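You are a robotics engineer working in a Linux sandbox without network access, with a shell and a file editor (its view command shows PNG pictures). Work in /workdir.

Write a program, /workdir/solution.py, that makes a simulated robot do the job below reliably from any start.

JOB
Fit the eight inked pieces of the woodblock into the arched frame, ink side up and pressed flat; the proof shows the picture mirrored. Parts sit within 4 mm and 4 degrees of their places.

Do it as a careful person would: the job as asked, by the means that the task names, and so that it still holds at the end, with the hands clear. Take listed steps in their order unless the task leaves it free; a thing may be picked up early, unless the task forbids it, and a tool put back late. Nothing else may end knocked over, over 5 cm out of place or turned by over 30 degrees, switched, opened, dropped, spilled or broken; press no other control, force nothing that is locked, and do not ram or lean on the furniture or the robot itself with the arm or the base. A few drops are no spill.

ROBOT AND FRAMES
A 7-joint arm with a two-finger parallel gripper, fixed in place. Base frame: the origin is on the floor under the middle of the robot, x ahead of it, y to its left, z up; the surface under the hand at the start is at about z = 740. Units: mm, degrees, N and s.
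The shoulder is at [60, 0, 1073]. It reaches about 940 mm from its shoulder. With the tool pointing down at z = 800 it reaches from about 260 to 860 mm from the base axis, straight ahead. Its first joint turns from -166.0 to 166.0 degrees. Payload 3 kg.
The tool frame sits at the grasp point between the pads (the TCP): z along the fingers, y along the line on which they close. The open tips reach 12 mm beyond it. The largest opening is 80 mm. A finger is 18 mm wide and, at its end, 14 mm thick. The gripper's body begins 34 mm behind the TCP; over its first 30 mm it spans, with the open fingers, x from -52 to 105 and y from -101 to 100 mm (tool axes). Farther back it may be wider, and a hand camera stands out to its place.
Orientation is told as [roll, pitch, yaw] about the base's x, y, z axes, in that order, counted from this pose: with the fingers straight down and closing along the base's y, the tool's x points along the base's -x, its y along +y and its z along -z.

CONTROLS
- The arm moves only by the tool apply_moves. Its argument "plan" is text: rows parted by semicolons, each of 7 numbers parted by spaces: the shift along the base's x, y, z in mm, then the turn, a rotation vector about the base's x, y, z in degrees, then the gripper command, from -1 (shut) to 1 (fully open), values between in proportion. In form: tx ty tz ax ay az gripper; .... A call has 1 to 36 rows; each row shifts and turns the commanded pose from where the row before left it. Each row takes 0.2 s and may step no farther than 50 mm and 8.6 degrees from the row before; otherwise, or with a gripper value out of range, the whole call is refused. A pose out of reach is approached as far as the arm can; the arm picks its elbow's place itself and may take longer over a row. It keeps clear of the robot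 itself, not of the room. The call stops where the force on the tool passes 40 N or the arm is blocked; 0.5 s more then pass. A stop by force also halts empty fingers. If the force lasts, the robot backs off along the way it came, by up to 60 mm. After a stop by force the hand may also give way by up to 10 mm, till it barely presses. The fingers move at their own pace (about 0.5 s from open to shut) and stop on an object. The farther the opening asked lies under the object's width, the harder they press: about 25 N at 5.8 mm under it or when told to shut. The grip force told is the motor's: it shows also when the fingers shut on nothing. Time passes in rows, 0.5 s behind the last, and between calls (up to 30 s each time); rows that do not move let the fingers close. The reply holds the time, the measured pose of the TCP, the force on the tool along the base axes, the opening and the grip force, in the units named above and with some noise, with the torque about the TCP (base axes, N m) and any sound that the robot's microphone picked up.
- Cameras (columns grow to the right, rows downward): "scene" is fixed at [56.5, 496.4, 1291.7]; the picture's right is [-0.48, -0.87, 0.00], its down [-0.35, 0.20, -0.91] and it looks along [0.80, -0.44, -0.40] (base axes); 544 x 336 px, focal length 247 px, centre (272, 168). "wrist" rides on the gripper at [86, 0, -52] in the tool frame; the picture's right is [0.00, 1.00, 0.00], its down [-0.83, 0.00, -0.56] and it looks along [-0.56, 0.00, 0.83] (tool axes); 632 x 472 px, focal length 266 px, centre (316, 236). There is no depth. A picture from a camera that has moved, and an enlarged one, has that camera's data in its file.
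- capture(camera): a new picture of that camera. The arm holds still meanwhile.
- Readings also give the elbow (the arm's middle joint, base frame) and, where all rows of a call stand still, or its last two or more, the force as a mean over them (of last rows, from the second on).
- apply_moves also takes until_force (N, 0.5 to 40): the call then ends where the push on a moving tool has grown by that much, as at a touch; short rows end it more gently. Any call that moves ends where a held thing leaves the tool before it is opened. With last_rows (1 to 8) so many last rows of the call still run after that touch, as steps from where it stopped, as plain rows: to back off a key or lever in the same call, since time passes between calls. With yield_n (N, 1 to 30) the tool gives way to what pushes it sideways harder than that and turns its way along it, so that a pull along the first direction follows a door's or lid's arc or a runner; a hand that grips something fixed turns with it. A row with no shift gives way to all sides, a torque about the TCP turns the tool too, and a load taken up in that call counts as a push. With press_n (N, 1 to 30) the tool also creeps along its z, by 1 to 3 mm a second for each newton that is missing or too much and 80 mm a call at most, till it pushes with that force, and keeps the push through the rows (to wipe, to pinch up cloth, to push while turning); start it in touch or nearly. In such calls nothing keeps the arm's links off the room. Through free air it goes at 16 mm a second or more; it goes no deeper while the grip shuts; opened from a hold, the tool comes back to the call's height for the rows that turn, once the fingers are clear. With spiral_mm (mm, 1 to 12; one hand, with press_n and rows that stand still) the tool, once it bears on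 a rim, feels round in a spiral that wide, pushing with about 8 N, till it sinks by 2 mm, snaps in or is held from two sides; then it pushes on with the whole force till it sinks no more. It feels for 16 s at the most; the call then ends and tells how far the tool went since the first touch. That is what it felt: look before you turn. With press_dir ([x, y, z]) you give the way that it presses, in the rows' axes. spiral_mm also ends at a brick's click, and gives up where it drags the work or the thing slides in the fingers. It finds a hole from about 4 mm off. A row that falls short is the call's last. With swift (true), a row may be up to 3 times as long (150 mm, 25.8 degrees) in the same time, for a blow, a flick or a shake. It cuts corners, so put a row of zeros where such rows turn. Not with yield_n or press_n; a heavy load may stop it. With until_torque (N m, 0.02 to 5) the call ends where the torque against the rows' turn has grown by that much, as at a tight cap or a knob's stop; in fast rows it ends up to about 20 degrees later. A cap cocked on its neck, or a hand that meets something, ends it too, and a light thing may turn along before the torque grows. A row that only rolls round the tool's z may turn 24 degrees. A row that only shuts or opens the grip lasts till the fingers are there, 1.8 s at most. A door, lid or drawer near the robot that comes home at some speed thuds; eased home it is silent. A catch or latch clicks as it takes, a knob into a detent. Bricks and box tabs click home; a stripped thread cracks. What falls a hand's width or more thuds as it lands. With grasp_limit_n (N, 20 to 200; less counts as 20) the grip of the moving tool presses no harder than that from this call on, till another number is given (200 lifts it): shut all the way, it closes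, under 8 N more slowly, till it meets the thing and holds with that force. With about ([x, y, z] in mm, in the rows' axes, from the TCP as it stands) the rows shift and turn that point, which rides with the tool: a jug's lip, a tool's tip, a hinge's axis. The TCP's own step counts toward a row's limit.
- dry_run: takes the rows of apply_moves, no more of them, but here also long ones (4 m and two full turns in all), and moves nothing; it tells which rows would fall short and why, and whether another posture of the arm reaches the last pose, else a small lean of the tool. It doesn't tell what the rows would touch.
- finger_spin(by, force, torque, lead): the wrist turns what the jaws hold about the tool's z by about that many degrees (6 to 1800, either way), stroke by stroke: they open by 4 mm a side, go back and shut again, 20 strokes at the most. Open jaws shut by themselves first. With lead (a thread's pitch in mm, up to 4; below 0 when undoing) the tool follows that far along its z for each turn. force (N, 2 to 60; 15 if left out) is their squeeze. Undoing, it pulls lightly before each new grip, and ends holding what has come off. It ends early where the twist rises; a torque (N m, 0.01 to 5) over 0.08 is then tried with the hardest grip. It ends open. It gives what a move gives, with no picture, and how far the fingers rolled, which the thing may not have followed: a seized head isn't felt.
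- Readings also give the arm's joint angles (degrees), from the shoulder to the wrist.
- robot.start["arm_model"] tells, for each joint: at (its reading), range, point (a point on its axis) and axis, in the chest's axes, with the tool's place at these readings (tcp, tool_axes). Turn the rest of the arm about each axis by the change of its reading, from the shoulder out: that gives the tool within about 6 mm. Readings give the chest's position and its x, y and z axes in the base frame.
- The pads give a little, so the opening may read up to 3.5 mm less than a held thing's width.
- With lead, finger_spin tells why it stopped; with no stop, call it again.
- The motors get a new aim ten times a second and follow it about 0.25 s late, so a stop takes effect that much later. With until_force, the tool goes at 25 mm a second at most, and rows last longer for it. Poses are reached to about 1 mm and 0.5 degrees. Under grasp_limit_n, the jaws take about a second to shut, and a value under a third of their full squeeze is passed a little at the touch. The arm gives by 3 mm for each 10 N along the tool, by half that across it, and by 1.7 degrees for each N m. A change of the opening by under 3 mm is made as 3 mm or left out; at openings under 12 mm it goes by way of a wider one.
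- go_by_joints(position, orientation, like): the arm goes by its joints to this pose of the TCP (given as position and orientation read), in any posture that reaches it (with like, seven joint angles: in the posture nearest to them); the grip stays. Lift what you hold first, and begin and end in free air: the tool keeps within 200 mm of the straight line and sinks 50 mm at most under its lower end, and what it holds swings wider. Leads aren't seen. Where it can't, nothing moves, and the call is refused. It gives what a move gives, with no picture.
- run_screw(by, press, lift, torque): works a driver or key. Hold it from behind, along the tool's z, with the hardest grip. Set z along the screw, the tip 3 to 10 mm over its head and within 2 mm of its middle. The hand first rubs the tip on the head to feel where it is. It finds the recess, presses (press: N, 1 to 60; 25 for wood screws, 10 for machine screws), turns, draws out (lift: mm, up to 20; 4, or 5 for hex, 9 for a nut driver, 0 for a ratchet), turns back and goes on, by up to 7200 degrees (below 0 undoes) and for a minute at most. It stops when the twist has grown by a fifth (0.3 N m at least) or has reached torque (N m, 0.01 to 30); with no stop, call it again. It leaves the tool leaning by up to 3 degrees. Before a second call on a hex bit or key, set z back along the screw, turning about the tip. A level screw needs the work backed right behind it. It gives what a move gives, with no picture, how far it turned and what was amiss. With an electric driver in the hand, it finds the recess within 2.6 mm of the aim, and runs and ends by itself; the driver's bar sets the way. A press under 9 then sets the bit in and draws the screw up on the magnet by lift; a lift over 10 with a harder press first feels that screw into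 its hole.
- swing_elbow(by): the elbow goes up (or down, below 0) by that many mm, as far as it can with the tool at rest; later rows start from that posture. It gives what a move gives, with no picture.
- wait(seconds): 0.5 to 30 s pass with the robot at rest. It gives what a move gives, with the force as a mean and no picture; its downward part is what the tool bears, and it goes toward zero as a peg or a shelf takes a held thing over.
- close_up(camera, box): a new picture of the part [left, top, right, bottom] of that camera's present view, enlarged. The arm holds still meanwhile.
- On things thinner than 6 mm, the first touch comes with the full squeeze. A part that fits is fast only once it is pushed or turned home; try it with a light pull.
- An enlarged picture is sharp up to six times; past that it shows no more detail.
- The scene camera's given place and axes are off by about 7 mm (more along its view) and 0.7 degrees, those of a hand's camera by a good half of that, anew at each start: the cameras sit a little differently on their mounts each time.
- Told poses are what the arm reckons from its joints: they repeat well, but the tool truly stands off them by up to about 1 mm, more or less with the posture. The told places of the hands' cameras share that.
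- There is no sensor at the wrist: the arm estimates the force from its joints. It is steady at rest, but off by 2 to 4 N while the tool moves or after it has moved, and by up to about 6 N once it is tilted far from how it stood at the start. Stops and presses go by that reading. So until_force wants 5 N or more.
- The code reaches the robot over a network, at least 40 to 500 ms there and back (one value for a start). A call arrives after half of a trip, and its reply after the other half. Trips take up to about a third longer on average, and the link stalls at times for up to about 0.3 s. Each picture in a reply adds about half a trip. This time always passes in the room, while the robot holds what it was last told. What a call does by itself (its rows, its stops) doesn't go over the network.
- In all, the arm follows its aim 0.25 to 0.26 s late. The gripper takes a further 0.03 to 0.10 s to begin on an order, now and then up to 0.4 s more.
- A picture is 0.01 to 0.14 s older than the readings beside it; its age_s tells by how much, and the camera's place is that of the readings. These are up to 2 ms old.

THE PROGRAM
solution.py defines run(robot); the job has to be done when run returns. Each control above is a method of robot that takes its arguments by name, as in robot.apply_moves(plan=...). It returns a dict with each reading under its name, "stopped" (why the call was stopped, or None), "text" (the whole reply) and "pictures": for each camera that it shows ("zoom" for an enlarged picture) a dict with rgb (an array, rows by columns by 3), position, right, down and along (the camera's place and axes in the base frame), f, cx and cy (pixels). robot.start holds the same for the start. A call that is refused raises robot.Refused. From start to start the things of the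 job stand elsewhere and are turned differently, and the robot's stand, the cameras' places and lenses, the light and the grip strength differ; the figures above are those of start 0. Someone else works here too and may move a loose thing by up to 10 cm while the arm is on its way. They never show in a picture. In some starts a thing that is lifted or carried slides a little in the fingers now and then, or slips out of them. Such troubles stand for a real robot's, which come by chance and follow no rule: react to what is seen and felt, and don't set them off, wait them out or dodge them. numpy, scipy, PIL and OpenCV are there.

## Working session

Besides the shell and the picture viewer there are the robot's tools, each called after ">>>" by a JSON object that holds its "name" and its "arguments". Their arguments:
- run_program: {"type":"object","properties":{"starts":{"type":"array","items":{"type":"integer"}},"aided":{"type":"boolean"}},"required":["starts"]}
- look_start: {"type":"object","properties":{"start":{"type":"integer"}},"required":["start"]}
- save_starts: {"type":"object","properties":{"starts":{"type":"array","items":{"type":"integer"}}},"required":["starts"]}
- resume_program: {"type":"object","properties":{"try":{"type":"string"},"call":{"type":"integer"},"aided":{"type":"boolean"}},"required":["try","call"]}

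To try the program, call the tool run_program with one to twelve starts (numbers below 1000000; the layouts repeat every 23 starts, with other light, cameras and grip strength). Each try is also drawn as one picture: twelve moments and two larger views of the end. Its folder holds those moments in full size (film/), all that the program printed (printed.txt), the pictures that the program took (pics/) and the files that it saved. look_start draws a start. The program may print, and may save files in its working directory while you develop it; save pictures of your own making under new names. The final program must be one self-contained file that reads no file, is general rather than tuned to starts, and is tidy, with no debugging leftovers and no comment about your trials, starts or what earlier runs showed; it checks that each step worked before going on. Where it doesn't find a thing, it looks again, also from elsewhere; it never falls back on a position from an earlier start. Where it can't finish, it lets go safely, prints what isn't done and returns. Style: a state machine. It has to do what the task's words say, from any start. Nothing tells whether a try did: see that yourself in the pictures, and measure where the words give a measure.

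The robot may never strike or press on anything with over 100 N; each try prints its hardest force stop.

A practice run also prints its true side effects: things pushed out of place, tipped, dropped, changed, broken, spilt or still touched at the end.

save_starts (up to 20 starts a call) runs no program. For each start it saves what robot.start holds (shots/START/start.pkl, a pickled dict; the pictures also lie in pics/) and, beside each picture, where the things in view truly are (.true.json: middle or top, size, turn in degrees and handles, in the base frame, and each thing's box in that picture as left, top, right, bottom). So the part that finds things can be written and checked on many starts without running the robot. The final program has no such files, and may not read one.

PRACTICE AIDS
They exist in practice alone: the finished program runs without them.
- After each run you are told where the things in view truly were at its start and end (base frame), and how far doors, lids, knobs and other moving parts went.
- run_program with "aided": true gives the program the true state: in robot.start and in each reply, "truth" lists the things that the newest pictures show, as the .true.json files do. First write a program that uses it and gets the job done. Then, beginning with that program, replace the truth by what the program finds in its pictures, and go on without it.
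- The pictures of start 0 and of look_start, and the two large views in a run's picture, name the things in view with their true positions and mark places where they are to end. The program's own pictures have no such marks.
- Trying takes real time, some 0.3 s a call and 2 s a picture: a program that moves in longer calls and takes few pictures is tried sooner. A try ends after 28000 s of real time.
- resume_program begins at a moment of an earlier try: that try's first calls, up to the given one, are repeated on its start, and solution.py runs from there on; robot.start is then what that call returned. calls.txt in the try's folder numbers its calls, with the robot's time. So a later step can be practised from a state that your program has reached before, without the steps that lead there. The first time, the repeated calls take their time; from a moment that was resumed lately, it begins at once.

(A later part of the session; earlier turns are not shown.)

>>> {"name": "run_program", "arguments": {"starts": [322,323,324,325,326,327,328,329,330,331,332,333], "aided": true}}

```text
start 322: the program ran to its end; ended at 771 s after 341 calls; force stops 0; side effects: none; picture: runs/028_start322/film.png
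truly, at the start (base frame, mm): arched block frame middle [599.0, -46.0, 762.0], turned 8.0 degrees; street piece middle [541.0, 292.0, 763.0], turned -88.0 degrees; gabled house piece middle [619.0, 237.0, 763.0], turned -23.0 degrees; stepped house piece middle [629.0, -346.0, 763.0], turned 125.0 degrees; low house piece middle [649.0, 119.0, 763.0], turned 170.0 degrees; tree piece middle [509.0, -297.0, 760.0], turned 167.0 degrees; sun piece middle [787.0, -404.0, 763.0], turned -53.0 degrees; day sky piece middle [762.0, 205.0, 763.0], turned 118.0 degrees; evening sky piece middle [804.0, 25.0, 763.0], turned 55.0 degrees
truly, at the end (base frame, mm): arched block frame middle [599.0, -46.0, 762.0], turned 8.0 degrees; street piece middle [607.0, -102.0, 772.0], turned 8.0 degrees; gabled house piece middle [526.0, -69.0, 772.0], turned 8.0 degrees; stepped house piece middle [572.0, -60.0, 772.0], turned 7.0 degrees; low house piece middle [622.0, -63.0, 772.0], turned 8.0 degrees; tree piece middle [673.0, -45.0, 772.0], turned 8.0 degrees; sun piece middle [616.0, -19.0, 772.0], turned 7.0 degrees; day sky piece middle [555.0, -14.0, 772.0], turned 8.0 degrees; evening sky piece middle [653.0, 3.0, 772.0], turned 8.0 degrees; inking board middle [675.0, -50.0, 746.0], turned -90.0 degrees; yellow t-shirt middle [998.0, -180.0, 762.0], its own corners (two of the hem, then the upper outer ends) [[1049.0, -157.0, 743.0], [994.0, -186.0, 742.0], [966.0, -118.0, 741.0], [1042.0, -295.0, 741.0]], the middle of its top edge [953.0, -215.0, 742.0], 22% lying open
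seated 8 pics 105 real 941 DROP:gabl recover:gabl>find_pieces take:gabl>set_aside set_aside:gabl>push_over push_over:gabl>find_pieces DROP:even recover:even>find_pieces DROP:sun recover:sun>find_pieces

start 323: the program ran to its end; ended at 805 s after 407 calls; force stops 1, the hardest at 40 N; side effects: none; picture: runs/028_start323/film.png
truly, at the start (base frame, mm): arched block frame middle [618.0, -100.0, 762.0], turned -90.0 degrees; street piece middle [503.0, 149.0, 761.0], turned 39.0 degrees; gabled house piece middle [634.0, 291.0, 760.0], turned -53.0 degrees; stepped house piece middle [498.0, -416.0, 759.0], turned 68.0 degrees; low house piece middle [644.0, 76.0, 763.0], turned -40.0 degrees; tree piece middle [480.0, -294.0, 751.0], turned 172.0 degrees; sun piece middle [552.0, -500.0, 758.0], turned -5.0 degrees; day sky piece middle [788.0, 133.0, 763.0], turned 44.0 degrees; evening sky piece middle [686.0, -301.0, 763.0], turned 16.0 degrees
truly, at the end (base frame, mm): arched block frame middle [618.0, -100.0, 762.0], turned -90.0 degrees; street piece middle [561.0, -100.0, 772.0], turned -90.0 degrees; gabled house piece middle [605.0, -23.0, 772.0], turned -90.0 degrees; stepped house piece middle [608.0, -70.0, 772.0], turned -89.0 degrees; low house piece middle [598.0, -120.0, 772.0], turned -90.0 degrees; tree piece middle [609.0, -173.0, 772.0], turned -90.0 degrees; sun piece middle [644.0, -119.0, 772.0], turned -88.0 degrees; day sky piece middle [657.0, -59.0, 772.0], turned -90.0 degrees; evening sky piece middle [659.0, -161.0, 772.0], turned -90.0 degrees; inking board middle [675.0, -100.0, 746.0], turned -90.0 degrees; yellow t-shirt middle [998.0, -230.0, 762.0], its own corners (two of the hem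, then the upper outer ends) [[1049.0, -207.0, 743.0], [994.0, -236.0, 742.0], [966.0, -168.0, 741.0], [1042.0, -345.0, 741.0]], the middle of its top edge [953.0, -265.0, 742.0], 22% lying open; woodcut proof middle [982.0, 152.0, 860.0], turned -92.0 degrees
seated 8 pics 122 real 1034 DROP:gabl recover:gabl>find_pieces take:gabl>set_aside set_aside:gabl>push_over push_over:gabl>find_pieces DROP:low  recover:low >find_pieces choose:step>nudge nudge:step>check DROP:sun recover:sun>find_pieces take:sun>set_aside set_aside:sun>find_pieces take:sun>set_aside

start 324: the program ran to its end; ended at 624 s after 340 calls; force stops 1, the hardest at 73 N; side effects: none; picture: runs/028_start324/film.png
truly, at the start (base frame, mm): arched block frame middle [568.0, 50.0, 762.0], turned -90.0 degrees; street piece middle [452.0, 305.0, 761.0], turned 126.0 degrees; gabled house piece middle [553.0, 458.0, 757.0], turned -66.0 degrees; stepped house piece middle [726.0, -255.0, 763.0], turned -141.0 degrees; low house piece middle [730.0, 18.0, 763.0], turned -135.0 degrees; tree piece middle [425.0, 15.0, 751.0], turned -18.0 degrees; sun piece middle [459.0, -291.0, 760.0], turned -173.0 degrees; day sky piece middle [657.0, 276.0, 763.0], turned -53.0 degrees; evening sky piece middle [699.0, -75.0, 763.0], turned -91.0 degrees
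truly, at the end (base frame, mm): arched block frame middle [568.0, 50.0, 762.0], turned -90.0 degrees; street piece middle [512.0, 50.0, 772.0], turned -90.0 degrees; gabled house piece middle [556.0, 126.0, 772.0], turned -90.0 degrees; stepped house piece middle [557.0, 79.0, 772.0], turned -90.0 degrees; low house piece middle [548.0, 29.0, 772.0], turned -90.0 degrees; tree piece middle [560.0, -24.0, 772.0], turned -90.0 degrees; sun piece middle [594.0, 31.0, 772.0], turned -89.0 degrees; day sky piece middle [607.0, 90.0, 772.0], turned -90.0 degrees; evening sky piece middle [609.0, -10.0, 772.0], turned -90.0 degrees; inking board middle [625.0, 50.0, 746.0], turned -90.0 degrees; yellow t-shirt middle [948.0, -80.0, 762.0], its own corners (two of the hem, then the upper outer ends) [[999.0, -57.0, 743.0], [944.0, -86.0, 742.0], [916.0, -18.0, 741.0], [992.0, -195.0, 741.0]], the middle of its top edge [903.0, -115.0, 742.0], 22% lying open; woodcut proof middle [959.0, 250.0, 860.0], turned -93.0 degrees
seated 8 pics 101 real 765 DROP:stre recover:stre>find_pieces DROP:gabl recover:gabl>find_pieces press:step>check choose:step>nudge nudge:step>check DROP:day  recover:day >find_pieces

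start 325: the program ran to its end; ended at 910 s after 453 calls; force stops 0; side effects: none; picture: runs/028_start325/film.png
truly, at the start (base frame, mm): arched block frame middle [621.0, 55.0, 762.0], turned -90.0 degrees; street piece middle [497.0, 347.0, 760.0], turned 43.0 degrees; gabled house piece middle [644.0, 391.0, 763.0], turned -172.0 degrees; stepped house piece middle [754.0, -252.0, 763.0], turned 171.0 degrees; low house piece middle [781.0, 153.0, 763.0], turned -21.0 degrees; tree piece middle [491.0, -186.0, 758.0], turned -71.0 degrees; sun piece middle [740.0, -354.0, 751.0], turned -59.0 degrees; day sky piece middle [774.0, 303.0, 763.0], turned 149.0 degrees; evening sky piece middle [827.0, -55.0, 763.0], turned -140.0 degrees; inking board middle [678.0, 55.0, 746.0], turned -90.0 degrees
truly, at the end (base frame, mm): arched block frame middle [621.0, 55.0, 762.0], turned -90.0 degrees; street piece middle [564.0, 55.0, 772.0], turned -90.0 degrees; gabled house piece middle [609.0, 131.0, 772.0], turned -91.0 degrees; stepped house piece middle [611.0, 84.0, 772.0], turned -90.0 degrees; low house piece middle [601.0, 36.0, 772.0], turned -90.0 degrees; tree piece middle [613.0, -18.0, 772.0], turned -90.0 degrees; sun piece middle [647.0, 36.0, 772.0], turned -91.0 degrees; day sky piece middle [660.0, 96.0, 772.0], turned -90.0 degrees; evening sky piece middle [662.0, -5.0, 772.0], turned -90.0 degrees; inking board middle [678.0, 55.0, 746.0], turned -90.0 degrees; yellow t-shirt middle [998.0, -80.0, 762.0], its own corners (two of the hem, then the upper outer ends) [[1049.0, -57.0, 743.0], [994.0, -86.0, 742.0], [966.0, -18.0, 741.0], [1042.0, -195.0, 741.0]], the middle of its top edge [953.0, -115.0, 742.0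], 22% lying open; woodcut proof middle [1035.0, 223.0, 860.0], turned -96.0 degrees
seated 8 pics 139 real 1063 DROP:gabl recover:gabl>find_pieces DROP:even recover:even>find_pieces take:even!slip recover:even>find_pieces take:even>set_aside set_aside:even>find_pieces take:even>set_aside set_aside:even>push_over push_over:even>find_pieces take:even!slip recover:even>find_pieces DROP:sun

start 326: the program ran to its end; ended at 1105 s after 524 calls; force stops 0; side effects: none; picture: runs/028_start326/film.png
truly, at the start (base frame, mm): arched block frame middle [587.0, -101.0, 762.0], turned 73.0 degrees; street piece middle [471.0, 179.0, 759.0], turned 174.0 degrees; gabled house piece middle [616.0, 204.0, 763.0], turned -5.0 degrees; stepped house piece middle [678.0, -509.0, 757.0], turned -101.0 degrees; low house piece middle [744.0, -156.0, 763.0], turned 0.0 degrees; tree piece middle [483.0, -349.0, 751.0], turned 167.0 degrees; sun piece middle [554.0, -487.0, 761.0], turned -97.0 degrees; day sky piece middle [741.0, 150.0, 763.0], turned 82.0 degrees; evening sky piece middle [668.0, -309.0, 763.0], turned 94.0 degrees
truly, at the end (base frame, mm): arched block frame middle [587.0, -101.0, 762.0], turned 73.0 degrees; street piece middle [642.0, -117.0, 772.0], turned 73.0 degrees; gabled house piece middle [577.0, -177.0, 772.0], turned 73.0 degrees; stepped house piece middle [589.0, -131.0, 772.0], turned 73.0 degrees; low house piece middle [612.0, -87.0, 772.0], turned 73.0 degrees; tree piece middle [617.0, -34.0, 772.0], turned 73.0 degrees; sun piece middle [569.0, -75.0, 772.0], turned 73.0 degrees; day sky piece middle [539.0, -128.0, 772.0], turned 73.0 degrees; evening sky piece middle [566.0, -31.0, 772.0], turned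 73.0 degrees; inking board middle [675.0, -100.0, 746.0], turned -90.0 degrees; woodcut proof middle [959.0, 134.0, 860.0], turned -84.0 degrees
seated 8 pics 183 real 1301 DROP:stre recover:stre>find_pieces close_in:tree>approach approach:tree>find_pieces carry:step!slip recover:step>find_pieces press:step>check choose:step>nudge nudge:step>check choose:step>nudge nudge:step>check DROP:day  recover:day >find_pieces close_in:day >approach

start 327: the program ran to its end; ended at 948 s after 470 calls; force stops 0; side effects: none; picture: runs/028_start327/film.png
truly, at the start (base frame, mm): arched block frame middle [627.0, -48.0, 762.0], turned -90.0 degrees; street piece middle [498.0, 205.0, 753.0], turned 88.0 degrees; gabled house piece middle [663.0, 356.0, 758.0], turned 27.0 degrees; stepped house piece middle [784.0, -333.0, 763.0], turned 148.0 degrees; low house piece middle [800.0, 21.0, 763.0], turned -85.0 degrees; tree piece middle [464.0, -233.0, 751.0], turned -160.0 degrees; sun piece middle [584.0, -413.0, 763.0], turned 143.0 degrees; day sky piece middle [780.0, 188.0, 763.0], turned 180.0 degrees; evening sky piece middle [821.0, -119.0, 763.0], turned 140.0 degrees
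truly, at the end (base frame, mm): arched block frame middle [627.0, -48.0, 762.0], turned -90.0 degrees; street piece middle [570.0, -47.0, 772.0], turned -90.0 degrees; gabled house piece middle [615.0, 29.0, 772.0], turned -90.0 degrees; stepped house piece middle [617.0, -18.0, 772.0], turned -90.0 degrees; low house piece middle [606.0, -68.0, 772.0], turned -90.0 degrees; tree piece middle [617.0, -121.0, 772.0], turned -91.0 degrees; sun piece middle [652.0, -68.0, 772.0], turned -90.0 degrees; day sky piece middle [666.0, -7.0, 772.0], turned -91.0 degrees; evening sky piece middle [667.0, -108.0, 772.0], turned -90.0 degrees; inking board middle [684.0, -48.0, 746.0], turned -90.0 degrees; yellow t-shirt middle [998.0, -180.0, 762.0], its own corners (two of the hem, then the upper outer ends) [[1049.0, -157.0, 743.0], [994.0, -186.0, 742.0], [966.0, -118.0, 741.0], [1042.0, -295.0, 741.0]], the middle of its top edge [953.0, -215.0, 742.0], 22% lying open; woodcut proof middle [1005.0, 179.0, 860.0], turned -77.0 degrees
seated 8 pics 160 real 1195 take:stre>set_aside set_aside:stre>push_over push_over:stre>find_pieces carry:gabl!slip recover:gabl>find_pieces DROP:tree recover:tree>find_pieces take:tree>set_aside set_aside:tree>find_pieces take:tree>set_aside set_aside:tree>push_over push_over:tree>find_pieces DROP:day  recover:day >find_pieces

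start 328: the program ran to its end; ended at 1481 s after 531 calls; force stops 1, the hardest at 40 N; side effects: none; picture: runs/028_start328/film.png
truly, at the start (base frame, mm): arched block frame middle [560.0, 105.0, 762.0], turned -91.0 degrees; street piece middle [493.0, 360.0, 763.0], turned 87.0 degrees; gabled house piece middle [612.0, 431.0, 763.0], turned 0.0 degrees; stepped house piece middle [619.0, -194.0, 763.0], turned -174.0 degrees; low house piece middle [713.0, 145.0, 763.0], turned 84.0 degrees; tree piece middle [449.0, -99.0, 760.0], turned -170.0 degrees; sun piece middle [545.0, -171.0, 763.0], turned 172.0 degrees; day sky piece middle [687.0, 353.0, 763.0], turned 81.0 degrees; evening sky piece middle [705.0, 16.0, 763.0], turned 81.0 degrees
truly, at the end (base frame, mm): arched block frame middle [561.0, 105.0, 762.0], turned -91.0 degrees; street piece middle [588.0, 300.0, 766.0], turned -24.0 degrees; gabled house piece middle [550.0, 181.0, 772.0], turned -91.0 degrees; stepped house piece middle [550.0, 134.0, 772.0], turned -91.0 degrees; low house piece middle [540.0, 85.0, 772.0], turned -90.0 degrees; tree piece middle [552.0, 31.0, 772.0], turned -90.0 degrees; sun piece middle [585.0, 85.0, 772.0], turned -90.0 degrees; day sky piece middle [600.0, 145.0, 772.0], turned -91.0 degrees; evening sky piece middle [601.0, 45.0, 772.0], turned -90.0 degrees; inking board middle [618.0, 104.0, 746.0], turned -91.0 degrees; yellow t-shirt middle [948.0, -30.0, 762.0], its own corners (two of the hem, then the upper outer ends) [[999.0, -7.0, 743.0], [944.0, -36.0, 742.0], [916.0, 32.0, 741.0], [992.0, -145.0, 741.0]], the middle of its top edge [903.0, -65.0, 742.0], 22% lying open; woodcut proof middle [983.0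, 277.0, 860.0], turned -87.0 degrees
seated 7 pics 195 real 1814 DROP:stre recover:stre>find_pieces approach:stre>drag drag:stre>choose close_in:tree>approach approach:tree>find_pieces DROP:step recover:step>find_pieces choose:tree>nudge nudge:tree>check DROP:day  recover:day >find_pieces choose:gabl>nudge nudge:gabl>check

start 329: the program ran to its end; ended at 739 s after 393 calls; force stops 0; side effects: none; picture: runs/028_start329/film.png
truly, at the start (base frame, mm): arched block frame middle [628.0, -175.0, 762.0], turned -90.0 degrees; street piece middle [501.0, 395.0, 751.0], turned -96.0 degrees; gabled house piece middle [629.0, 423.0, 763.0], turned 58.0 degrees; stepped house piece middle [810.0, -194.0, 763.0], turned -124.0 degrees; low house piece middle [791.0, 43.0, 763.0], turned 4.0 degrees; tree piece middle [460.0, -107.0, 751.0], turned 104.0 degrees; sun piece middle [796.0, -292.0, 763.0], turned 50.0 degrees; day sky piece middle [741.0, 300.0, 763.0], turned 82.0 degrees; evening sky piece middle [817.0, 132.0, 763.0], turned 9.0 degrees
truly, at the end (base frame, mm): arched block frame middle [628.0, -175.0, 762.0], turned -90.0 degrees; street piece middle [571.0, -175.0, 772.0], turned -90.0 degrees; gabled house piece middle [616.0, -99.0, 772.0], turned -90.0 degrees; stepped house piece middle [618.0, -146.0, 772.0], turned -90.0 degrees; low house piece middle [608.0, -195.0, 772.0], turned -90.0 degrees; tree piece middle [619.0, -248.0, 772.0], turned -91.0 degrees; sun piece middle [653.0, -196.0, 772.0], turned -90.0 degrees; day sky piece middle [666.0, -135.0, 772.0], turned -90.0 degrees; evening sky piece middle [669.0, -235.0, 772.0], turned -90.0 degrees; inking board middle [675.0, 50.0, 746.0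], turned -90.0 degrees; yellow t-shirt middle [998.0, -80.0, 762.0], its own corners (two of the hem, then the upper outer ends) [[1049.0, -57.0, 743.0], [994.0, -86.0, 742.0], [966.0, -18.0, 741.0], [1042.0, -195.0, 741.0]], the middle of its top edge [953.0, -115.0, 742.0], 22% lying open
seated 8 pics 118 real 931 DROP:stre recover:stre>find_pieces DROP:tree recover:tree>find_pieces press:day >check DROP:sun recover:sun>find_pieces take:sun>set_aside set_aside:sun>find_pieces take:sun>set_aside set_aside:sun>push_over push_over:sun>find_pieces

start 330: the program ran to its end; ended at 721 s after 387 calls; force stops 0; side effects: none; picture: runs/028_start330/film.png
truly, at the start (base frame, mm): arched block frame middle [568.0, 100.0, 762.0], turned -90.0 degrees; street piece middle [443.0, 350.0, 758.0], turned 76.0 degrees; gabled house piece middle [568.0, 466.0, 763.0], turned -49.0 degrees; stepped house piece middle [622.0, -217.0, 763.0], turned -43.0 degrees; low house piece middle [588.0, 274.0, 763.0], turned -112.0 degrees; tree piece middle [492.0, -78.0, 763.0], turned -87.0 degrees; sun piece middle [721.0, -162.0, 763.0], turned -40.0 degrees; day sky piece middle [691.0, 350.0, 763.0], turned 82.0 degrees; evening sky piece middle [766.0, 158.0, 763.0], turned -165.0 degrees; inking board middle [625.0, 100.0, 746.0], turned -90.0 degrees
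truly, at the end (base frame, mm): arched block frame middle [568.0, 100.0, 762.0], turned -90.0 degrees; street piece middle [511.0, 101.0, 772.0], turned -90.0 degrees; gabled house piece middle [556.0, 176.0, 772.0], turned -90.0 degrees; stepped house piece middle [559.0, 129.0, 772.0], turned -90.0 degrees; low house piece middle [547.0, 80.0, 772.0], turned -90.0 degrees; tree piece middle [559.0, 27.0, 772.0], turned -90.0 degrees; sun piece middle [594.0, 80.0, 772.0], turned -90.0 degrees; day sky piece middle [607.0, 140.0, 772.0], turned -90.0 degrees; evening sky piece middle [609.0, 40.0, 772.0], turned -90.0 degrees; inking board middle [625.0, 100.0, 746.0], turned -90.0 degrees; woodcut proof middle [962.0, 274.0, 860.0], turned -87.0 degrees; yellow t-shirt middle [948.0, -30.0, 762.0], its own corners (two of the hem, then the upper outer ends) [[999.0, -7.0, 743.0], [944.0, -36.0, 742.0], [916.0, 32.0, 741.0], [992.0, -145.0, 741.0]], the middle of its top edge [903.0, -65.0, 742.0], 22% lying open
seated 8 pics 116 real 909 DROP:gabl recover:gabl>find_pieces DROP:tree recover:tree>find_pieces DROP:even recover:even>find_pieces take:even>set_aside set_aside:even>find_pieces take:even>set_aside set_aside:even>push_over push_over:even>find_pieces

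start 331: the program ran to its end; ended at 756 s after 365 calls; force stops 0; side effects: none; picture: runs/028_start331/film.png
truly, at the start (base frame, mm): arched block frame middle [562.0, -28.0, 762.0], turned -91.0 degrees; street piece middle [450.0, 246.0, 751.0], turned -90.0 degrees; gabled house piece middle [683.0, 334.0, 763.0], turned -96.0 degrees; stepped house piece middle [744.0, -321.0, 763.0], turned -162.0 degrees; low house piece middle [757.0, 25.0, 763.0], turned -140.0 degrees; tree piece middle [503.0, -246.0, 763.0], turned -138.0 degrees; sun piece middle [416.0, -349.0, 751.0], turned 153.0 degrees; day sky piece middle [694.0, 198.0, 763.0], turned 57.0 degrees; evening sky piece middle [711.0, -155.0, 763.0], turned 118.0 degrees; inking board middle [619.0, -29.0, 746.0], turned -91.0 degrees
truly, at the end (base frame, mm): arched block frame middle [562.0, -28.0, 762.0], turned -91.0 degrees; street piece middle [506.0, -27.0, 772.0], turned -91.0 degrees; gabled house piece middle [551.0, 48.0, 772.0], turned -91.0 degrees; stepped house piece middle [552.0, 1.0, 772.0], turned -91.0 degrees; low house piece middle [542.0, -48.0, 772.0], turned -91.0 degrees; tree piece middle [553.0, -101.0, 772.0], turned -91.0 degrees; sun piece middle [586.0, -48.0, 772.0], turned -90.0 degrees; day sky piece middle [602.0, 12.0, 772.0], turned -91.0 degrees; evening sky piece middle [602.0, -89.0, 772.0], turned -92.0 degrees; inking board middle [619.0, -29.0, 746.0], turned -91.0 degrees; woodcut proof middle [951.0, 150.0, 860.0], turned -91.0 degrees; yellow t-shirt middle [948.0, -180.0, 762.0], its own corners (two of the hem, then the upper outer ends) [[999.0, -157.0, 743.0], [944.0, -186.0, 742.0], [916.0, -118.0, 741.0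], [992.0, -295.0, 741.0]], the middle of its top edge [903.0, -215.0, 742.0], 22% lying open
seated 8 pics 121 real 965 DROP:tree recover:tree>find_pieces DROP:step recover:step>find_pieces take:step>set_aside set_aside:step>push_over push_over:step>find_pieces DROP:low  recover:low >find_pieces close_in:day >approach approach:day >find_pieces

start 332: the program ran to its end; ended at 1120 s after 559 calls; force stops 0; side effects: none; picture: runs/028_start332/film.png
truly, at the start (base frame, mm): arched block frame middle [619.0, 36.0, 762.0], turned -90.0 degrees; street piece middle [526.0, 334.0, 763.0], turned 8.0 degrees; gabled house piece middle [652.0, 431.0, 759.0], turned -80.0 degrees; stepped house piece middle [699.0, -321.0, 763.0], turned 74.0 degrees; low house piece middle [792.0, 167.0, 763.0], turned 91.0 degrees; tree piece middle [460.0, -88.0, 751.0], turned 73.0 degrees; sun piece middle [471.0, -237.0, 751.0], turned 128.0 degrees; day sky piece middle [743.0, 286.0, 763.0], turned 82.0 degrees; evening sky piece middle [798.0, 76.0, 763.0], turned -180.0 degrees; inking board middle [676.0, 36.0, 746.0], turned -90.0 degrees
truly, at the end (base frame, mm): arched block frame middle [620.0, 36.0, 762.0], turned -90.0 degrees; street piece middle [563.0, 36.0, 772.0], turned -90.0 degrees; gabled house piece middle [608.0, 112.0, 772.0], turned -90.0 degrees; stepped house piece middle [609.0, 66.0, 772.0], turned -90.0 degrees; low house piece middle [600.0, 17.0, 772.0], turned -90.0 degrees; tree piece middle [612.0, -37.0, 772.0], turned -90.0 degrees; sun piece middle [645.0, 16.0, 772.0], turned -92.0 degrees; day sky piece middle [658.0, 76.0, 772.0], turned -90.0 degrees; evening sky piece middle [661.0, -24.0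, 772.0], turned -90.0 degrees; inking board middle [677.0, 36.0, 746.0], turned -90.0 degrees; yellow t-shirt middle [998.0, -80.0, 762.0], its own corners (two of the hem, then the upper outer ends) [[1049.0, -57.0, 743.0], [994.0, -86.0, 742.0], [966.0, -18.0, 741.0], [1042.0, -195.0, 741.0]], the middle of its top edge [953.0, -115.0, 742.0], 22% lying open
seated 8 pics 212 real 1416 DROP:gabl recover:gabl>find_pieces take:gabl>set_aside set_aside:gabl>find_pieces take:gabl>set_aside set_aside:gabl>push_over push_over:gabl>find_pieces DROP:tree recover:tree>find_pieces take:tree>set_aside set_aside:tree>find_pieces take:tree>set_aside set_aside:tree>push_over push_over:tree>find_pieces

start 333: the program ran to its end; ended at 937 s after 447 calls; force stops 0; side effects: none; picture: runs/028_start333/film.png
truly, at the start (base frame, mm): arched block frame middle [622.0, 96.0, 762.0], turned 175.0 degrees; street piece middle [481.0, 340.0, 751.0], turned 79.0 degrees; gabled house piece middle [601.0, 308.0, 763.0], turned 38.0 degrees; stepped house piece middle [683.0, -303.0, 763.0], turned 114.0 degrees; low house piece middle [841.0, 223.0, 759.0], turned 1.0 degrees; tree piece middle [515.0, -82.0, 762.0], turned -93.0 degrees; sun piece middle [497.0, -266.0, 758.0], turned -56.0 degrees; day sky piece middle [741.0, 300.0, 763.0], turned 82.0 degrees; evening sky piece middle [822.0, 35.0, 763.0], turned -88.0 degrees; inking board middle [675.0, 50.0, 746.0], turned -90.0 degrees
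truly, at the end (base frame, mm): arched block frame middle [622.0, 96.0, 762.0], turned 175.0 degrees; street piece middle [627.0, 153.0, 772.0], turned 175.0 degrees; gabled house piece middle [700.0, 103.0, 772.0], turned 175.0 degrees; stepped house piece middle [653.0, 104.0, 772.0], turned 175.0 degrees; low house piece middle [604.0, 118.0, 772.0], turned 175.0 degrees; tree piece middle [550.0, 112.0, 772.0], turned 174.0 degrees; sun piece middle [600.0, 73.0, 772.0], turned 175.0 degrees; day sky piece middle [659.0, 55.0, 772.0], turned 175.0 degrees; evening sky piece middle [559.0, 60.0, 772.0], turned 175.0 degrees; inking board middle [675.0, 50.0, 746.0], turned -90.0 degrees; woodcut proof middle [1023.0, 266.0, 860.0], turned -86.0 degrees; yellow t-shirt middle [998.0, -80.0, 762.0], its own corners (two of the hem, then the upper outer ends) [[1049.0, -57.0, 743.0], [994.0, -86.0, 742.0], [966.0, -18.0, 741.0], [1042.0, -195.0, 741.0]], the middle of its top edge [953.0, -115.0, 742.0], 22% lying open
seated 8 pics 159 real 1134 approach:gabl>find_pieces DROP:tree recover:tree>find_pieces take:tree>set_aside set_aside:tree>find_pieces take:tree>set_aside set_aside:tree>push_over push_over:tree>find_pieces DROP:low  recover:low >find_pieces take:low >set_aside set_aside:low >find_pieces take:low >set_aside set_aside:low >push_over
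```

```bash
cd /workdir; grep -v "^     mv" runs/028_start328/trace.txt | grep -iE "street|Not seated" | cut -c1-260 | head -40; echo; grep -n -B6 -A4 -E "passed its limit|blocked" runs/028_start324/trace.txt | cut -c1-240
```

```text
[76] approach street -> close_in #17(stre 0.97/0.99) piece [495.29,364.08,774.44] tilt 0 r 567 grasp [-20.33,-1.8,3.44] hd 0 lean 8 roll 0 w 20 c 1.3
[78] close_in street -> take #18(stre 0.95/0.71)
[84] take street -> carry
DROP street [463.4,118.,832.8] 0
[98] recover street -> find_pieces
[129] find_pieces street -> check #19 #20(stre 0.98/1.00 i0.03) #21(tree 0.96/1.00 i0.82) #22(step 0.94/0.97 i0.78) #23(low  0.96/0.99 i0.74) #24(day  0.93/0.66 i0.90) #25(even 0.99/0.44 i0.94) #26(sun 0.95/0.99 i0.89) #27 #28(even 0.94/0.98 i0.91) #29 #30(gab
[134] check street -> choose #31(fram 0.96/0.87) fr [560.19,104.07,-90.71] off 
[137] approach street -> drag #32(stre 0.93/1.00 i0.00) piece [435.91,98.72,742.33] tilt 178 r 389
[137] drag street -> choose
[745] approach street -> approach #118(stre 0.91/1.00 i0.01) piece [435.69,98.98,742.52] tilt 178 r 388
[750] approach street -> close_in #119(stre 0.99/0.84 i0.00) piece [436.37,97.81,741.41] tilt 179 r 389 grasp [-22.,-1.8,-25.] hd 0 lean 180 roll 0 w 20 c 14.5 tip 22
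[752] close_in street -> take #120(stre 0.95/0.82)
[758] take street -> set_aside
[766] set_aside street -> push_over
[774] push_over street -> find_pieces
[777] find_pieces street -> check #121 #122(stre 0.79/1.00 i0.74) #123(stre 0.95/1.00 i0.01)
[799] check street -> choose #124(fram 0.95/0.63)(sun 0.72/0.83 i0.85)(even 0.94/0.69 i0.93)(day  0.73/0.68 i0.86)(low  0.80/0.99 i0.72)(step 0.98/0.82 i0.85)(tree 0.71/0.88 i0.77)(gabl 0.95/0.78 i0.65) fr [560.53,104.21,-90.67] off ga[-0.3,0.5,0.5] tr[0.4,0.4
[804] approach street -> drag #125(stre 0.85/1.00 i0.00) piece [674.96,141.03,752.82] tilt 174 r 631
[818] drag street -> find_pieces
[821] find_pieces street -> check #126 #127(stre 0.79/1.00 i0.84) #128(stre 0.98/1.00 i0.03)
[842] check street -> choose #129(fram 1.00/0.63)(sun 0.71/0.80 i0.86)(even 0.97/0.70 i0.94)(day  0.76/0.68 i0.86)(low  0.75/0.99 i0.71)(step 0.97/0.82 i0.85)(tree 0.72/0.88 i0.77)(gabl 0.95/0.78 i0.66) fr [560.79,104.22,-90.67] off ga[-0.3,0.6,0.4] tr[0.5,0.4
[848] approach street -> close_in #130(stre 0.86/0.98 i0.00) piece [699.11,148.95,751.8] tilt 179 r 656 grasp [20.12,0.55,-25.64] hd 4 lean 160 roll -0 w 26 c 4.3 tip 80
[850] close_in street -> take #131(stre 0.93/0.95)
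[857] take street -> set_aside
[868] set_aside street -> find_pieces
[872] find_pieces street -> check #132 #133(stre 0.79/1.00 i0.78) #134(stre 0.94/1.00 i0.72)
[901] check street -> choose #135(fram 0.99/0.63)(sun 0.70/0.80 i0.87)(even 0.96/0.69 i0.94)(day  0.76/0.68 i0.86)(low  0.80/0.99 i0.71)(step 0.98/0.81 i0.85)(tree 0.73/0.88 i0.77)(gabl 0.93/0.78 i0.66) fr [560.44,103.99,-90.7] off ga[-0.3,0.6,0.5] tr[0.4,0.5,
[906] approach street -> close_in #136(stre 0.98/0.99 i0.00) piece [701.32,100.52,764.48] tilt 90 r 649 grasp [-0.35,13.55,-11.] hd -179 lean 92 roll 57 w 22 c 0.0 tip 22
[909] close_in street -> take #137(stre 0.97/0.82)
[915] take street -> set_aside
[921] set_aside street -> push_over
[929] push_over street -> find_pieces
[999] find_pieces street -> check #138 #139(stre 0.81/0.96 i0.74) #140(stre 0.00/0.00) #141(stre 0.74/1.00 i0.00) #142 #143(stre 0.75/0.95 i0.44) #144(stre 0.96/1.00 i0.01) #145 #146 #147(stre 0.00/0.00) #148(stre 0.87/1.00 i0.82)
[1026] check street -> choose #149(fram 1.00/0.63)(sun 0.70/0.83 i0.87)(even 0.97/0.69 i0.94)(day  0.77/0.68 i0.86)(low  0.77/0.99 i0.72)(step 0.97/0.82 i0.85)(tree 0.74/0.88 i0.77)(gabl 0.93/0.78 i0.65) fr [560.4,104.12,-90.64] off ga[-0.2,0.5,0.4] tr[0.4,0.4
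[1031] approach street -> close_in #150(stre 0.97/1.00 i0.00) piece [681.27,-7.9,764.4] tilt 89 r 621 grasp [0.07,13.84,-11.] hd 180 lean 91 roll 57 w 22 c 0.0 tip 22
[1036] close_in street -> take #151(stre 0.98/0.84)
[1042] take street -> set_aside
[1050] set_aside street -> push_over
[1057] push_over street -> find_pieces
[1101] find_pieces street -> check #152 #153(stre 0.81/1.00 i0.85) #154(stre 0.08/0.77 i0.47) #155(stre 0.76/1.00 i0.01) #156 #157(stre 0.78/0.94 i0.44) #158(stre 0.96/0.73 i0.35)

1-[5] find_frame None -> feel_floor #0(fram 0.96/1.00) frame [566.44,52.87,775.71] mount [85.7,-0.1,-50.3]
2:     mv 36 [0.,0.,-36.] {'until_force': 7.0} -> [566.2, 51.9, 773.4] F [-0.2, -1.2, 2.9] w 0.3 stopped in row 36: the force on the tool passed its limit at 73 N (the 
3-[19] feel_floor None -> calibrate frame [566.44,52.87,772.] mount [85.7,-0.1,-50.3]
4-[34] calibrate None -> find_pieces #1(fram 0.91/0.97) #2(fram 0.98/1.00) #3(fram 0.95/1.00) #4(fram 0.90/1.00) frame [568.1,50.22,772.] mount [83.92,-2.65,-46.71]
5-[45] find_pieces None -> check #5 #6(stre 0.98/1.00 i0.80) #7(gabl 0.89/1.00 i0.47) #8(tree 0.97/1.00 i0.76) #9(step 0.98/0.96 i0.73) #10(low  0.96/0.99 i0.73) #11(day  0.93/0.83 i0.90) #12(even 0.96/0.96 i0.91) #13(sun 0.94/1.00 i0.72)
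6-[58] check None -> choose #14(fram 0.99/0.92) fr [567.99,49.99,-89.91] off 
```

```bash
cd /workdir && grep -h "passed its limit" runs/*/trace.txt | wc -l; grep "passed its limit" runs/*/trace.txt | sed -E 's/runs\///; s/\/trace.txt: +/ /; s/the force on the tool passed its limit//' | cut -c1-190; grep -c "until_force" runs/02[5-8]*/trace.txt | awk -F: '{s+=$2} END {print s}'; sed -n 1,12p runs/028_start324/calls.txt | cut -c1-330; cat src/z_debug.py | sed -n 1,45p
```

```text
38
011_start16 mv 20 [0.,0.,-60.] {'until_force': 7} -> [508.8, 436.0, 773.2] F [0.0, -0.9, 0.5] w 0.0 stopped in row 11:  at 40 N (the 
011_start21 mv 20 [0.,0.,-60.] {'until_force': 7} -> [500.1, 449.9, 774.0] F [-2.0, 0.8, 0.5] w 0.0 stopped in row 13:  at 40 N (the 
011_start21 mv 21 [0.,0.,-21.4] {'until_force': 15} -> [440.2, 492.3, 795.5] F [-0.2, -0.6, 1.1] w 0.0 stopped in row 11:  at 40 N (the 
012_start20 mv 36 [0.,0.,-36.] {'until_force': 7.0} -> [560.2, 201.5, 773.7] F [0.4, -0.1, -0.2] w 0.0 stopped in row 32:  at 40 N (the 
012_start3 mv 4 [0.,0.,0.] {'press_n': 18.0} -> [664.7, -8.0, 794.9] F [-0.6, -0.1, -2.1] w 0.0 stopped in row 3:  at 40 N (the  
013_start25 mv 2 [0.,0.,-2.] {} -> [606.6, -25.6, 816.9] F [-2.6, -0.9, 3.7] w 55.6 stopped in row 2:  at 41 N (the  
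013_start25/trace.txt:align evening sky INTERRUPTED stopped in row 2:  at 41 N (the readings are from after the stop); the commanded pose is now the measured one
013_start25/trace.txt:A move ended early: stopped in row 2:  at 41 N (the readings are from after the stop); the commanded pose is now the measured one
013_start25 mv 2 [0.,-1.,-1.] {} -> [606.6, -25.0, 816.2] F [-3.3, 0.0, 6.4] w 55.4 stopped in row 2:  at 46 N (the  
013_start25/trace.txt:align evening sky INTERRUPTED stopped in row 2:  at 46 N (the readings are from after the stop); the commanded pose is now the measured one
013_start25/trace.txt:A move ended early: stopped in row 2:  at 46 N (the readings are from after the stop); the commanded pose is now the measured one
013_start29 mv 3 [0.,0.,0.] {} -> [454.3, -98.5, 785.4] F [1.4, -1.7, 5.1] w 0.0 stopped in row 1:  at 63 N (the  
013_start29 mv 3 [4.33,1.02,0.] {'press_n': 7.0} -> [557.3, 136.8, 795.8] F [0.6, -1.4, 0.0] w 0.0 stopped in row 3:  at 40 N (the  
013_start29/trace.txt:nudge stepped house INTERRUPTED stopped in row 3:  at 40 N (the readings are from after the stop); the commanded pose is now the measured one
013_start29/trace.txt:A move ended early: stopped in row 3:  at 40 N (the readings are from after the stop); the commanded pose is now the measured one
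013_start29 mv 3 [5.46,1.07,0.] {'press_n': 7.0} -> [554.8, 88.1, 795.8] F [1.3, -2.8, -0.1] w 0.0 stopped in row 3:  at 40 N (the  
013_start29/trace.txt:nudge low house INTERRUPTED stopped in row 3:  at 40 N (the readings are from after the stop); the commanded pose is now the measured one
013_start29/trace.txt:A move ended early: stopped in row 3:  at 40 N (the readings are from after the stop); the commanded pose is now the measured one
016_start38 mv 2 [-1.,-1.,-3.] {} -> [658.1, -58.9, 817.7] F [0.5, 0.0, 3.6] w 52.5 stopped in row 2:  at 40 N (the  
016_start38/trace.txt:align evening sky INTERRUPTED stopped in row 2:  at 40 N (the readings are from after the stop); the commanded pose is now the measured one
016_start38/trace.txt:A move ended early: stopped in row 2:  at 40 N (the readings are from after the stop); the commanded pose is now the measured one
016_start38 mv 2 [-2.,-1.,-5.] {} -> [647.7, -61.1, 819.3] F [1.6, -0.1, 2.9] w 52.5 stopped in row 2:  at 42 N (the  
016_start38/trace.txt:align evening sky INTERRUPTED stopped in row 2:  at 42 N (the readings are from after the stop); the commanded pose is now the measured one
016_start38/trace.txt:A move ended early: stopped in row 2:  at 42 N (the readings are from after the stop); the commanded pose is now the measured one
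016_start38 mv 3 [-0.55,-1.39,-16.66] {} -> [641.0, -59.6, 827.2] F [-0.3, -0.2, 4.3] w 51.8 stopped in row 3:  at 43 N (the  
016_start38/trace.txt:align evening sky INTERRUPTED stopped in row 3:  at 43 N (the readings are from after the stop); the commanded pose is now the measured one
016_start38/trace.txt:A move ended early: stopped in row 3:  at 43 N (the readings are from after the stop); the commanded pose is now the measured one
017_start47 mv 5 [-10.,0.06,0.] {'press_n': 7.0} -> [564.3, -32.1, 794.9] F [-1.7, 2.3, -1.0] w 0.0 stopped in row 4:  at 40 N (the  
017_start47/trace.txt:nudge street INTERRUPTED stopped in row 4:  at 40 N (the readings are from after the stop); the commanded pose is now the measured one
017_start47/trace.txt:A move ended early: stopped in row 4:  at 40 N (the readings are from after the stop); the commanded pose is now the measured one
026_start303 mv 29 [0.,0.,-29.] {'until_force': 7.0} -> [562.9, -27.9, 795.3] F [0.8, 0.0, 1.9] w 0.0 stopped in row 27:  at 40 N (the 
026_start308 mv 29 [0.,0.,-29.] {'until_force': 7.0} -> [615.9, -21.8, 795.4] F [-0.3, 1.0, -2.5] w 0.0 stopped in row 28:  at 40 N (the 
027_start312 mv 36 [0.,0.,-36.] {'until_force': 7.0} -> [564.5, -101.0, 773.4] F [0.7, 0.7, -0.5] w 0.0 stopped in row 35:  at 40 N (the 
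027_start319 mv 29 [0.,0.,-29.] {'until_force': 7.0} -> [557.4, 127.6, 795.5] F [-0.4, 0.0, -0.3] w 0.0 stopped in row 27:  at 40 N (the 
027_start320 mv 18 [0.,0.,-35.75] {'until_force': 6} -> [360.8, 310.1, 822.9] F [0.4, 0.0, 0.3] w 21.0 stopped in row 15:  at 40 N (the 
028_start323 mv 36 [0.,0.,-36.] {'until_force': 7.0} -> [622.9, -103.5, 773.5] F [-2.4, 0.4, 1.4] w 0.0 stopped in row 25:  at 40 N (the 
028_start324 mv 36 [0.,0.,-36.] {'until_force': 7.0} -> [566.2, 51.9, 773.4] F [-0.2, -1.2, 2.9] w 0.3 stopped in row 36:  at 73 N (the 
028_start328 mv 36 [0.,0.,-36.] {'until_force': 7.0} -> [554.5, 108.2, 773.2] F [0.4, 0.5, 0.5] w 0.0 stopped in row 33:  at 40 N (the 
2075
1 5.2 s apply_moves
2 5.3 s capture
3 9.6 s apply_moves
4 17.4 s apply_moves
5 18.9 s apply_moves
6 21.1 s apply_moves
7 21.3 s capture
8 24.8 s apply_moves
9 24.9 s capture
10 30.4 s apply_moves
11 30.5 s capture
12 34.0 s apply_moves


# ---- practice only
import pickle as _pk, time as _time
_LOG=[]; _VIEWS=[]; _TRUTH={}; _EV=[]
def _say(*a): print(*a, flush=True)
def _f(v): return np.array2string(np.asarray(v,float),precision=2,suppress_small=True,separator=',',max_line_width=200).replace(' ','')
class _Spy:
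    def __init__(s,r): s._r=r; s.start=r.start; s.Refused=r.Refused
    def __getattr__(s,k):
        fn=getattr(s._r,k)
        def call(**kw):
            rep=fn(**kw)
            for t in rep.get('truth',None) or []: _TRUTH[t['name']]=t
            if k=='go_by_joints': _say('     UNWIND',kw['like'],'->',rep['joint angles'],rep['stopped']); _EV.append('unwind')
            if k=='apply_moves':
                rows=np.array([[float(v) for v in r.split()] for r in kw['plan'].split(';')])
                _LOG.append(('move',rows,{a:b for a,b in kw.items() if a!='plan'},{a:b for a,b in rep.items() if a not in('pictures','truth')},len(_VIEWS)))
                snd=[l for l in rep['text'].split('\n') if 'sound' in l or 'heard' in l]
                if rep['stopped'] or len(kw)>1 or snd:
                    _say('     mv',len(rows),_f(rows[:,:3].sum(0)),{a:b for a,b in kw.items() if a!='plan'},'->',rep['position'],'F',rep['contact_force'],'w',rep['gripper_width'],(rep['stopped'] or '')[:70],snd or '')
            return rep
        return call
_View=View
class View(_View):
    def __init__(s,picture,tool,mount,opening):
        super().__init__(picture,tool,mount,opening); s.n=len(_VIEWS)
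        _VIEWS.append(dict(jpg=cv2.imencode('.png',np.asarray(picture['rgb']))[1],pic={k:v for k,v in picture.items() if k!='rgb'},tool=tool,mount=mount,opening=opening,truth=dict(_TRUTH),fits=[],state=None,recs=[],ink={}))
_fit=fit
def _name(sh): return [n for n,s in SHAPES.items() if s is sh][0]
def fit(parts,pose,view,give,slack,solids=(),**prior):
    r=_fit(parts,pose,view,give,slack,solids,**prior)
    _VIEWS[view.n]['fits'].append(dict(parts=[(_name(s),p) for s,p in parts],init=pose,pose=r.pose,match=r.match,seen=r.seen,give=give,slack=slack,solids=[(_name(s),p) for s,p in solids],mount=view.mount,prior=prior))
    return r
_rec=recognise
def recognise(name,view,near,spread,solids=()):
    r=_rec(name,view,near,spread,solids)
    _VIEWS[view.n]['recs'].append(dict(name=name,near=near,spread=spread,solids=[(_name(s),p) for s,p in solids],pose=r))
    return r
_ink=Chart.face
def _ink2(self,name,pose):
    r=_ink(self,name,pose); _VIEWS[self.view.n]['ink'][name]=r[0]; return r
Chart.face=_ink2
_NORMAL={'find_frame':'feel_floor','feel_floor':'calibrate','calibrate':'find_pieces','approach':'close_in approach','close_in':'take','take':'carry','carry':'align','align':'align lower','lower':'let_go','let_go':'check','check':'choose','press':'choose','find_pieces':'choose check','choose':'approach press check None'}
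def _wrap(name):
```

```bash
cd /workdir && grep -v "^     mv" runs/028_start328/trace.txt | sed -n '/^\[1057\]/,$p' | cut -c1-330; grep -E -A3 "^\[(758|857|915|1042)\] take" runs/028_start328/trace.txt | grep mv | cut -c1-160
```

```text
[1057] push_over street -> find_pieces
[1101] find_pieces street -> check #152 #153(stre 0.81/1.00 i0.85) #154(stre 0.08/0.77 i0.47) #155(stre 0.76/1.00 i0.01) #156 #157(stre 0.78/0.94 i0.44) #158(stre 0.96/0.73 i0.35)
[1120] check street -> choose #159(fram 0.98/0.63)(sun 0.69/0.80 i0.86)(even 0.96/0.69 i0.94)(day  0.76/0.68 i0.86)(low  0.69/0.99 i0.71)(step 0.97/0.83 i0.85)(tree 0.73/0.88 i0.77)(gabl 0.96/0.78 i0.66) fr [560.67,104.2,-90.69] off ga[-0.4,0.5,0.4] tr[0.4,0.4,0.5] st[-0.6,-1.,0.2] lo[-0.7,0.1,0.7] da[-0.7,0.2,0.2] ev[-0.8,0.7,0
[1126] approach street -> close_in #160(stre 0.95/1.00 i0.02) piece [656.27,206.68,763.62] tilt 90 r 631 grasp [12.17,15.68,-11.] hd 179 lean 92 roll 57 w 22 c 2.2 tip 22
[1130] close_in street -> take #161(stre 0.99/0.85)
[1137] take street -> set_aside
[1144] set_aside street -> push_over
[1152] push_over street -> find_pieces
[1155] find_pieces street -> check #162 #163(stre 0.68/0.95 i0.63) #164(stre 0.75/1.00 i0.72) #165(stre 0.87/1.00 i0.00)
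[1193] check street -> choose #166(fram 1.00/0.63)(sun 0.68/0.80 i0.85)(even 0.99/0.69 i0.93)(day  0.76/0.68 i0.86)(low  0.84/0.99 i0.71)(step 0.98/0.81 i0.85)(tree 0.72/0.88 i0.77)(gabl 0.95/0.78 i0.65) fr [560.4,103.99,-90.63] off ga[-0.3,0.6,0.4] tr[0.3,0.5,0.6] st[-0.6,-1.,0.2] lo[-0.9,-0.4,0.8] da[-0.7,0.1,0.2] ev[-0.9,0.7,
[1198] approach street -> choose #167(stre 0.83/0.77 i0.00) piece [705.59,280.93,766.1] tilt 172 r 704 grasp [-14.,-2.02,-25.64] hd -176 lean 160 roll 0 w 22 c inf tip 80
[1216] approach street -> close_in #168(stre 0.80/1.00 i0.00) piece [706.63,282.07,765.07] tilt 168 r 705 grasp [-5.81,-1.44,-25.64] hd 4 lean 160 roll -0 w 22 c 4.5 tip 80
[1236] close_in street -> take #169(stre 0.60/0.78)
[1244] take street -> find_pieces
[1247] find_pieces street -> check #170 #171(stre 0.82/1.00 i0.77) #172(stre 0.81/1.00 i0.00)
[1281] check street -> choose #173(fram 1.00/0.63)(sun 0.66/0.83 i0.86)(even 0.96/0.69 i0.93)(day  0.76/0.68 i0.86)(low  0.76/0.99 i0.72)(step 0.97/0.82 i0.85)(tree 0.72/0.88 i0.77)(gabl 0.94/0.78 i0.66) fr [560.66,104.34,-90.72] off ga[-0.2,0.6,0.4] tr[0.4,0.5,0.5] st[-0.5,-1.,0.2] lo[-0.8,-0.3,1.] da[-0.6,0.2,0.2] ev[-0.7,0.7,
[1286] approach street -> find_pieces #174(stre 0.78/0.76 i0.00)
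[1303] find_pieces street -> check #175 #176(stre 0.80/1.00 i0.78) #177(stre 0.93/1.00 i0.65)
[1327] check street -> choose #178(fram 1.00/0.63)(sun 0.73/0.80 i0.86)(even 0.98/0.69 i0.94)(day  0.77/0.68 i0.86)(low  0.80/0.99 i0.72)(step 0.98/0.82 i0.84)(tree 0.72/0.88 i0.77)(gabl 0.97/0.78 i0.66) fr [560.67,104.08,-90.63] off ga[-0.3,0.5,0.4] tr[0.3,0.5,0.6] st[-0.6,-1.,0.2] lo[-0.9,-0.4,1.] da[-0.8,0.1,0.2] ev[-0.8,0.7,
[1332] approach street -> close_in #179(stre 0.98/1.00 i0.00) piece [713.25,292.64,764.18] tilt 90 r 716 grasp [0.21,13.89,-11.] hd 179 lean 91 roll 57 w 22 c 0.0 tip 22
[1338] close_in street -> take #180(stre 0.97/0.85)
[1344] take street -> set_aside
[1353] set_aside street -> push_over
[1361] push_over street -> find_pieces
[1365] find_pieces street -> check #181 #182(stre 0.86/0.85 i0.03)
[1385] check street -> choose #183(fram 1.00/0.63)(sun 0.72/0.80 i0.87)(even 0.96/0.70 i0.94)(day  0.75/0.68 i0.86)(low  0.82/0.99 i0.72)(step 0.97/0.82 i0.85)(tree 0.74/0.88 i0.77)(gabl 0.96/0.78 i0.66) fr [560.39,104.18,-90.66] off ga[-0.3,0.6,0.5] tr[0.4,0.4,0.5] st[-0.5,-1.,0.2] lo[-0.8,-0.4,0.9] da[-0.7,0.1,0.2] ev[-0.7,0.7
[1393] approach street -> find_pieces #184(stre 0.77/0.84 i0.04)
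[1465] find_pieces street -> check #185 #186 #187(stre 0.84/0.99 i0.01) #188 #189(stre 0.71/0.95 i0.45) #190 #191(stre 0.88/1.00 i0.00) #192 #193(stre 0.96/1.00 i0.40)
[1476] check street -> choose #194(fram 1.00/0.63)(sun 0.67/0.80 i0.87)(even 0.99/0.69 i0.93)(day  0.77/0.68 i0.86)(low  0.81/0.99 i0.72)(step 0.98/0.81 i0.85)(tree 0.73/0.88 i0.77)(gabl 0.99/0.78 i0.66) fr [560.43,104.13,-90.65] off ga[-0.3,0.6,0.3] tr[0.3,0.4,0.5] st[-0.5,-1.,0.2] lo[-0.9,-0.4,0.9] da[-0.7,0.1,0.2] ev[-0.9,0.6
[1476] choose street -> None
Not seated: street
EVENTS DROP:stre recover:stre>find_pieces approach:stre>drag drag:stre>choose close_in:tree>approach approach:tree>find_pieces DROP:step recover:step>find_pieces choose:tree>nudge nudge:tree>check DROP:day  recover:day >find_pieces choose:gabl>nudge nudge:gabl>check press:day >check choose:day >nudge nudge:day >check press:even>
     mv 18 [0.,0.,-35.69] {'until_force': 6} -> [674.7, 162.9, 779.9] F [0.0, 1.0, 1.4] w 19.6 stopped in row 11: the force on the tool changed by as much as wa
     mv 18 [0.,0.,-35.95] {'until_force': 6} -> [642.9, 241.4, 879.2] F [1.1, 0.3, 0.5] w 24.8 stopped in row 12: the force on the tool changed by as much as wa
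     mv 16 [0.,0.,-32.03] {'until_force': 6} -> [690.5, -13.0, 779.7] F [0.2, 0.1, 1.6] w 21.4 stopped in row 11: the force on the tool changed by as much as wa
     mv 18 [0.,0.,-35.48] {'until_force': 6} -> [664.3, 209.1, 779.8] F [0.7, 1.9, 1.1] w 21.4 stopped in row 12: the force on the tool changed by as much as wa
```

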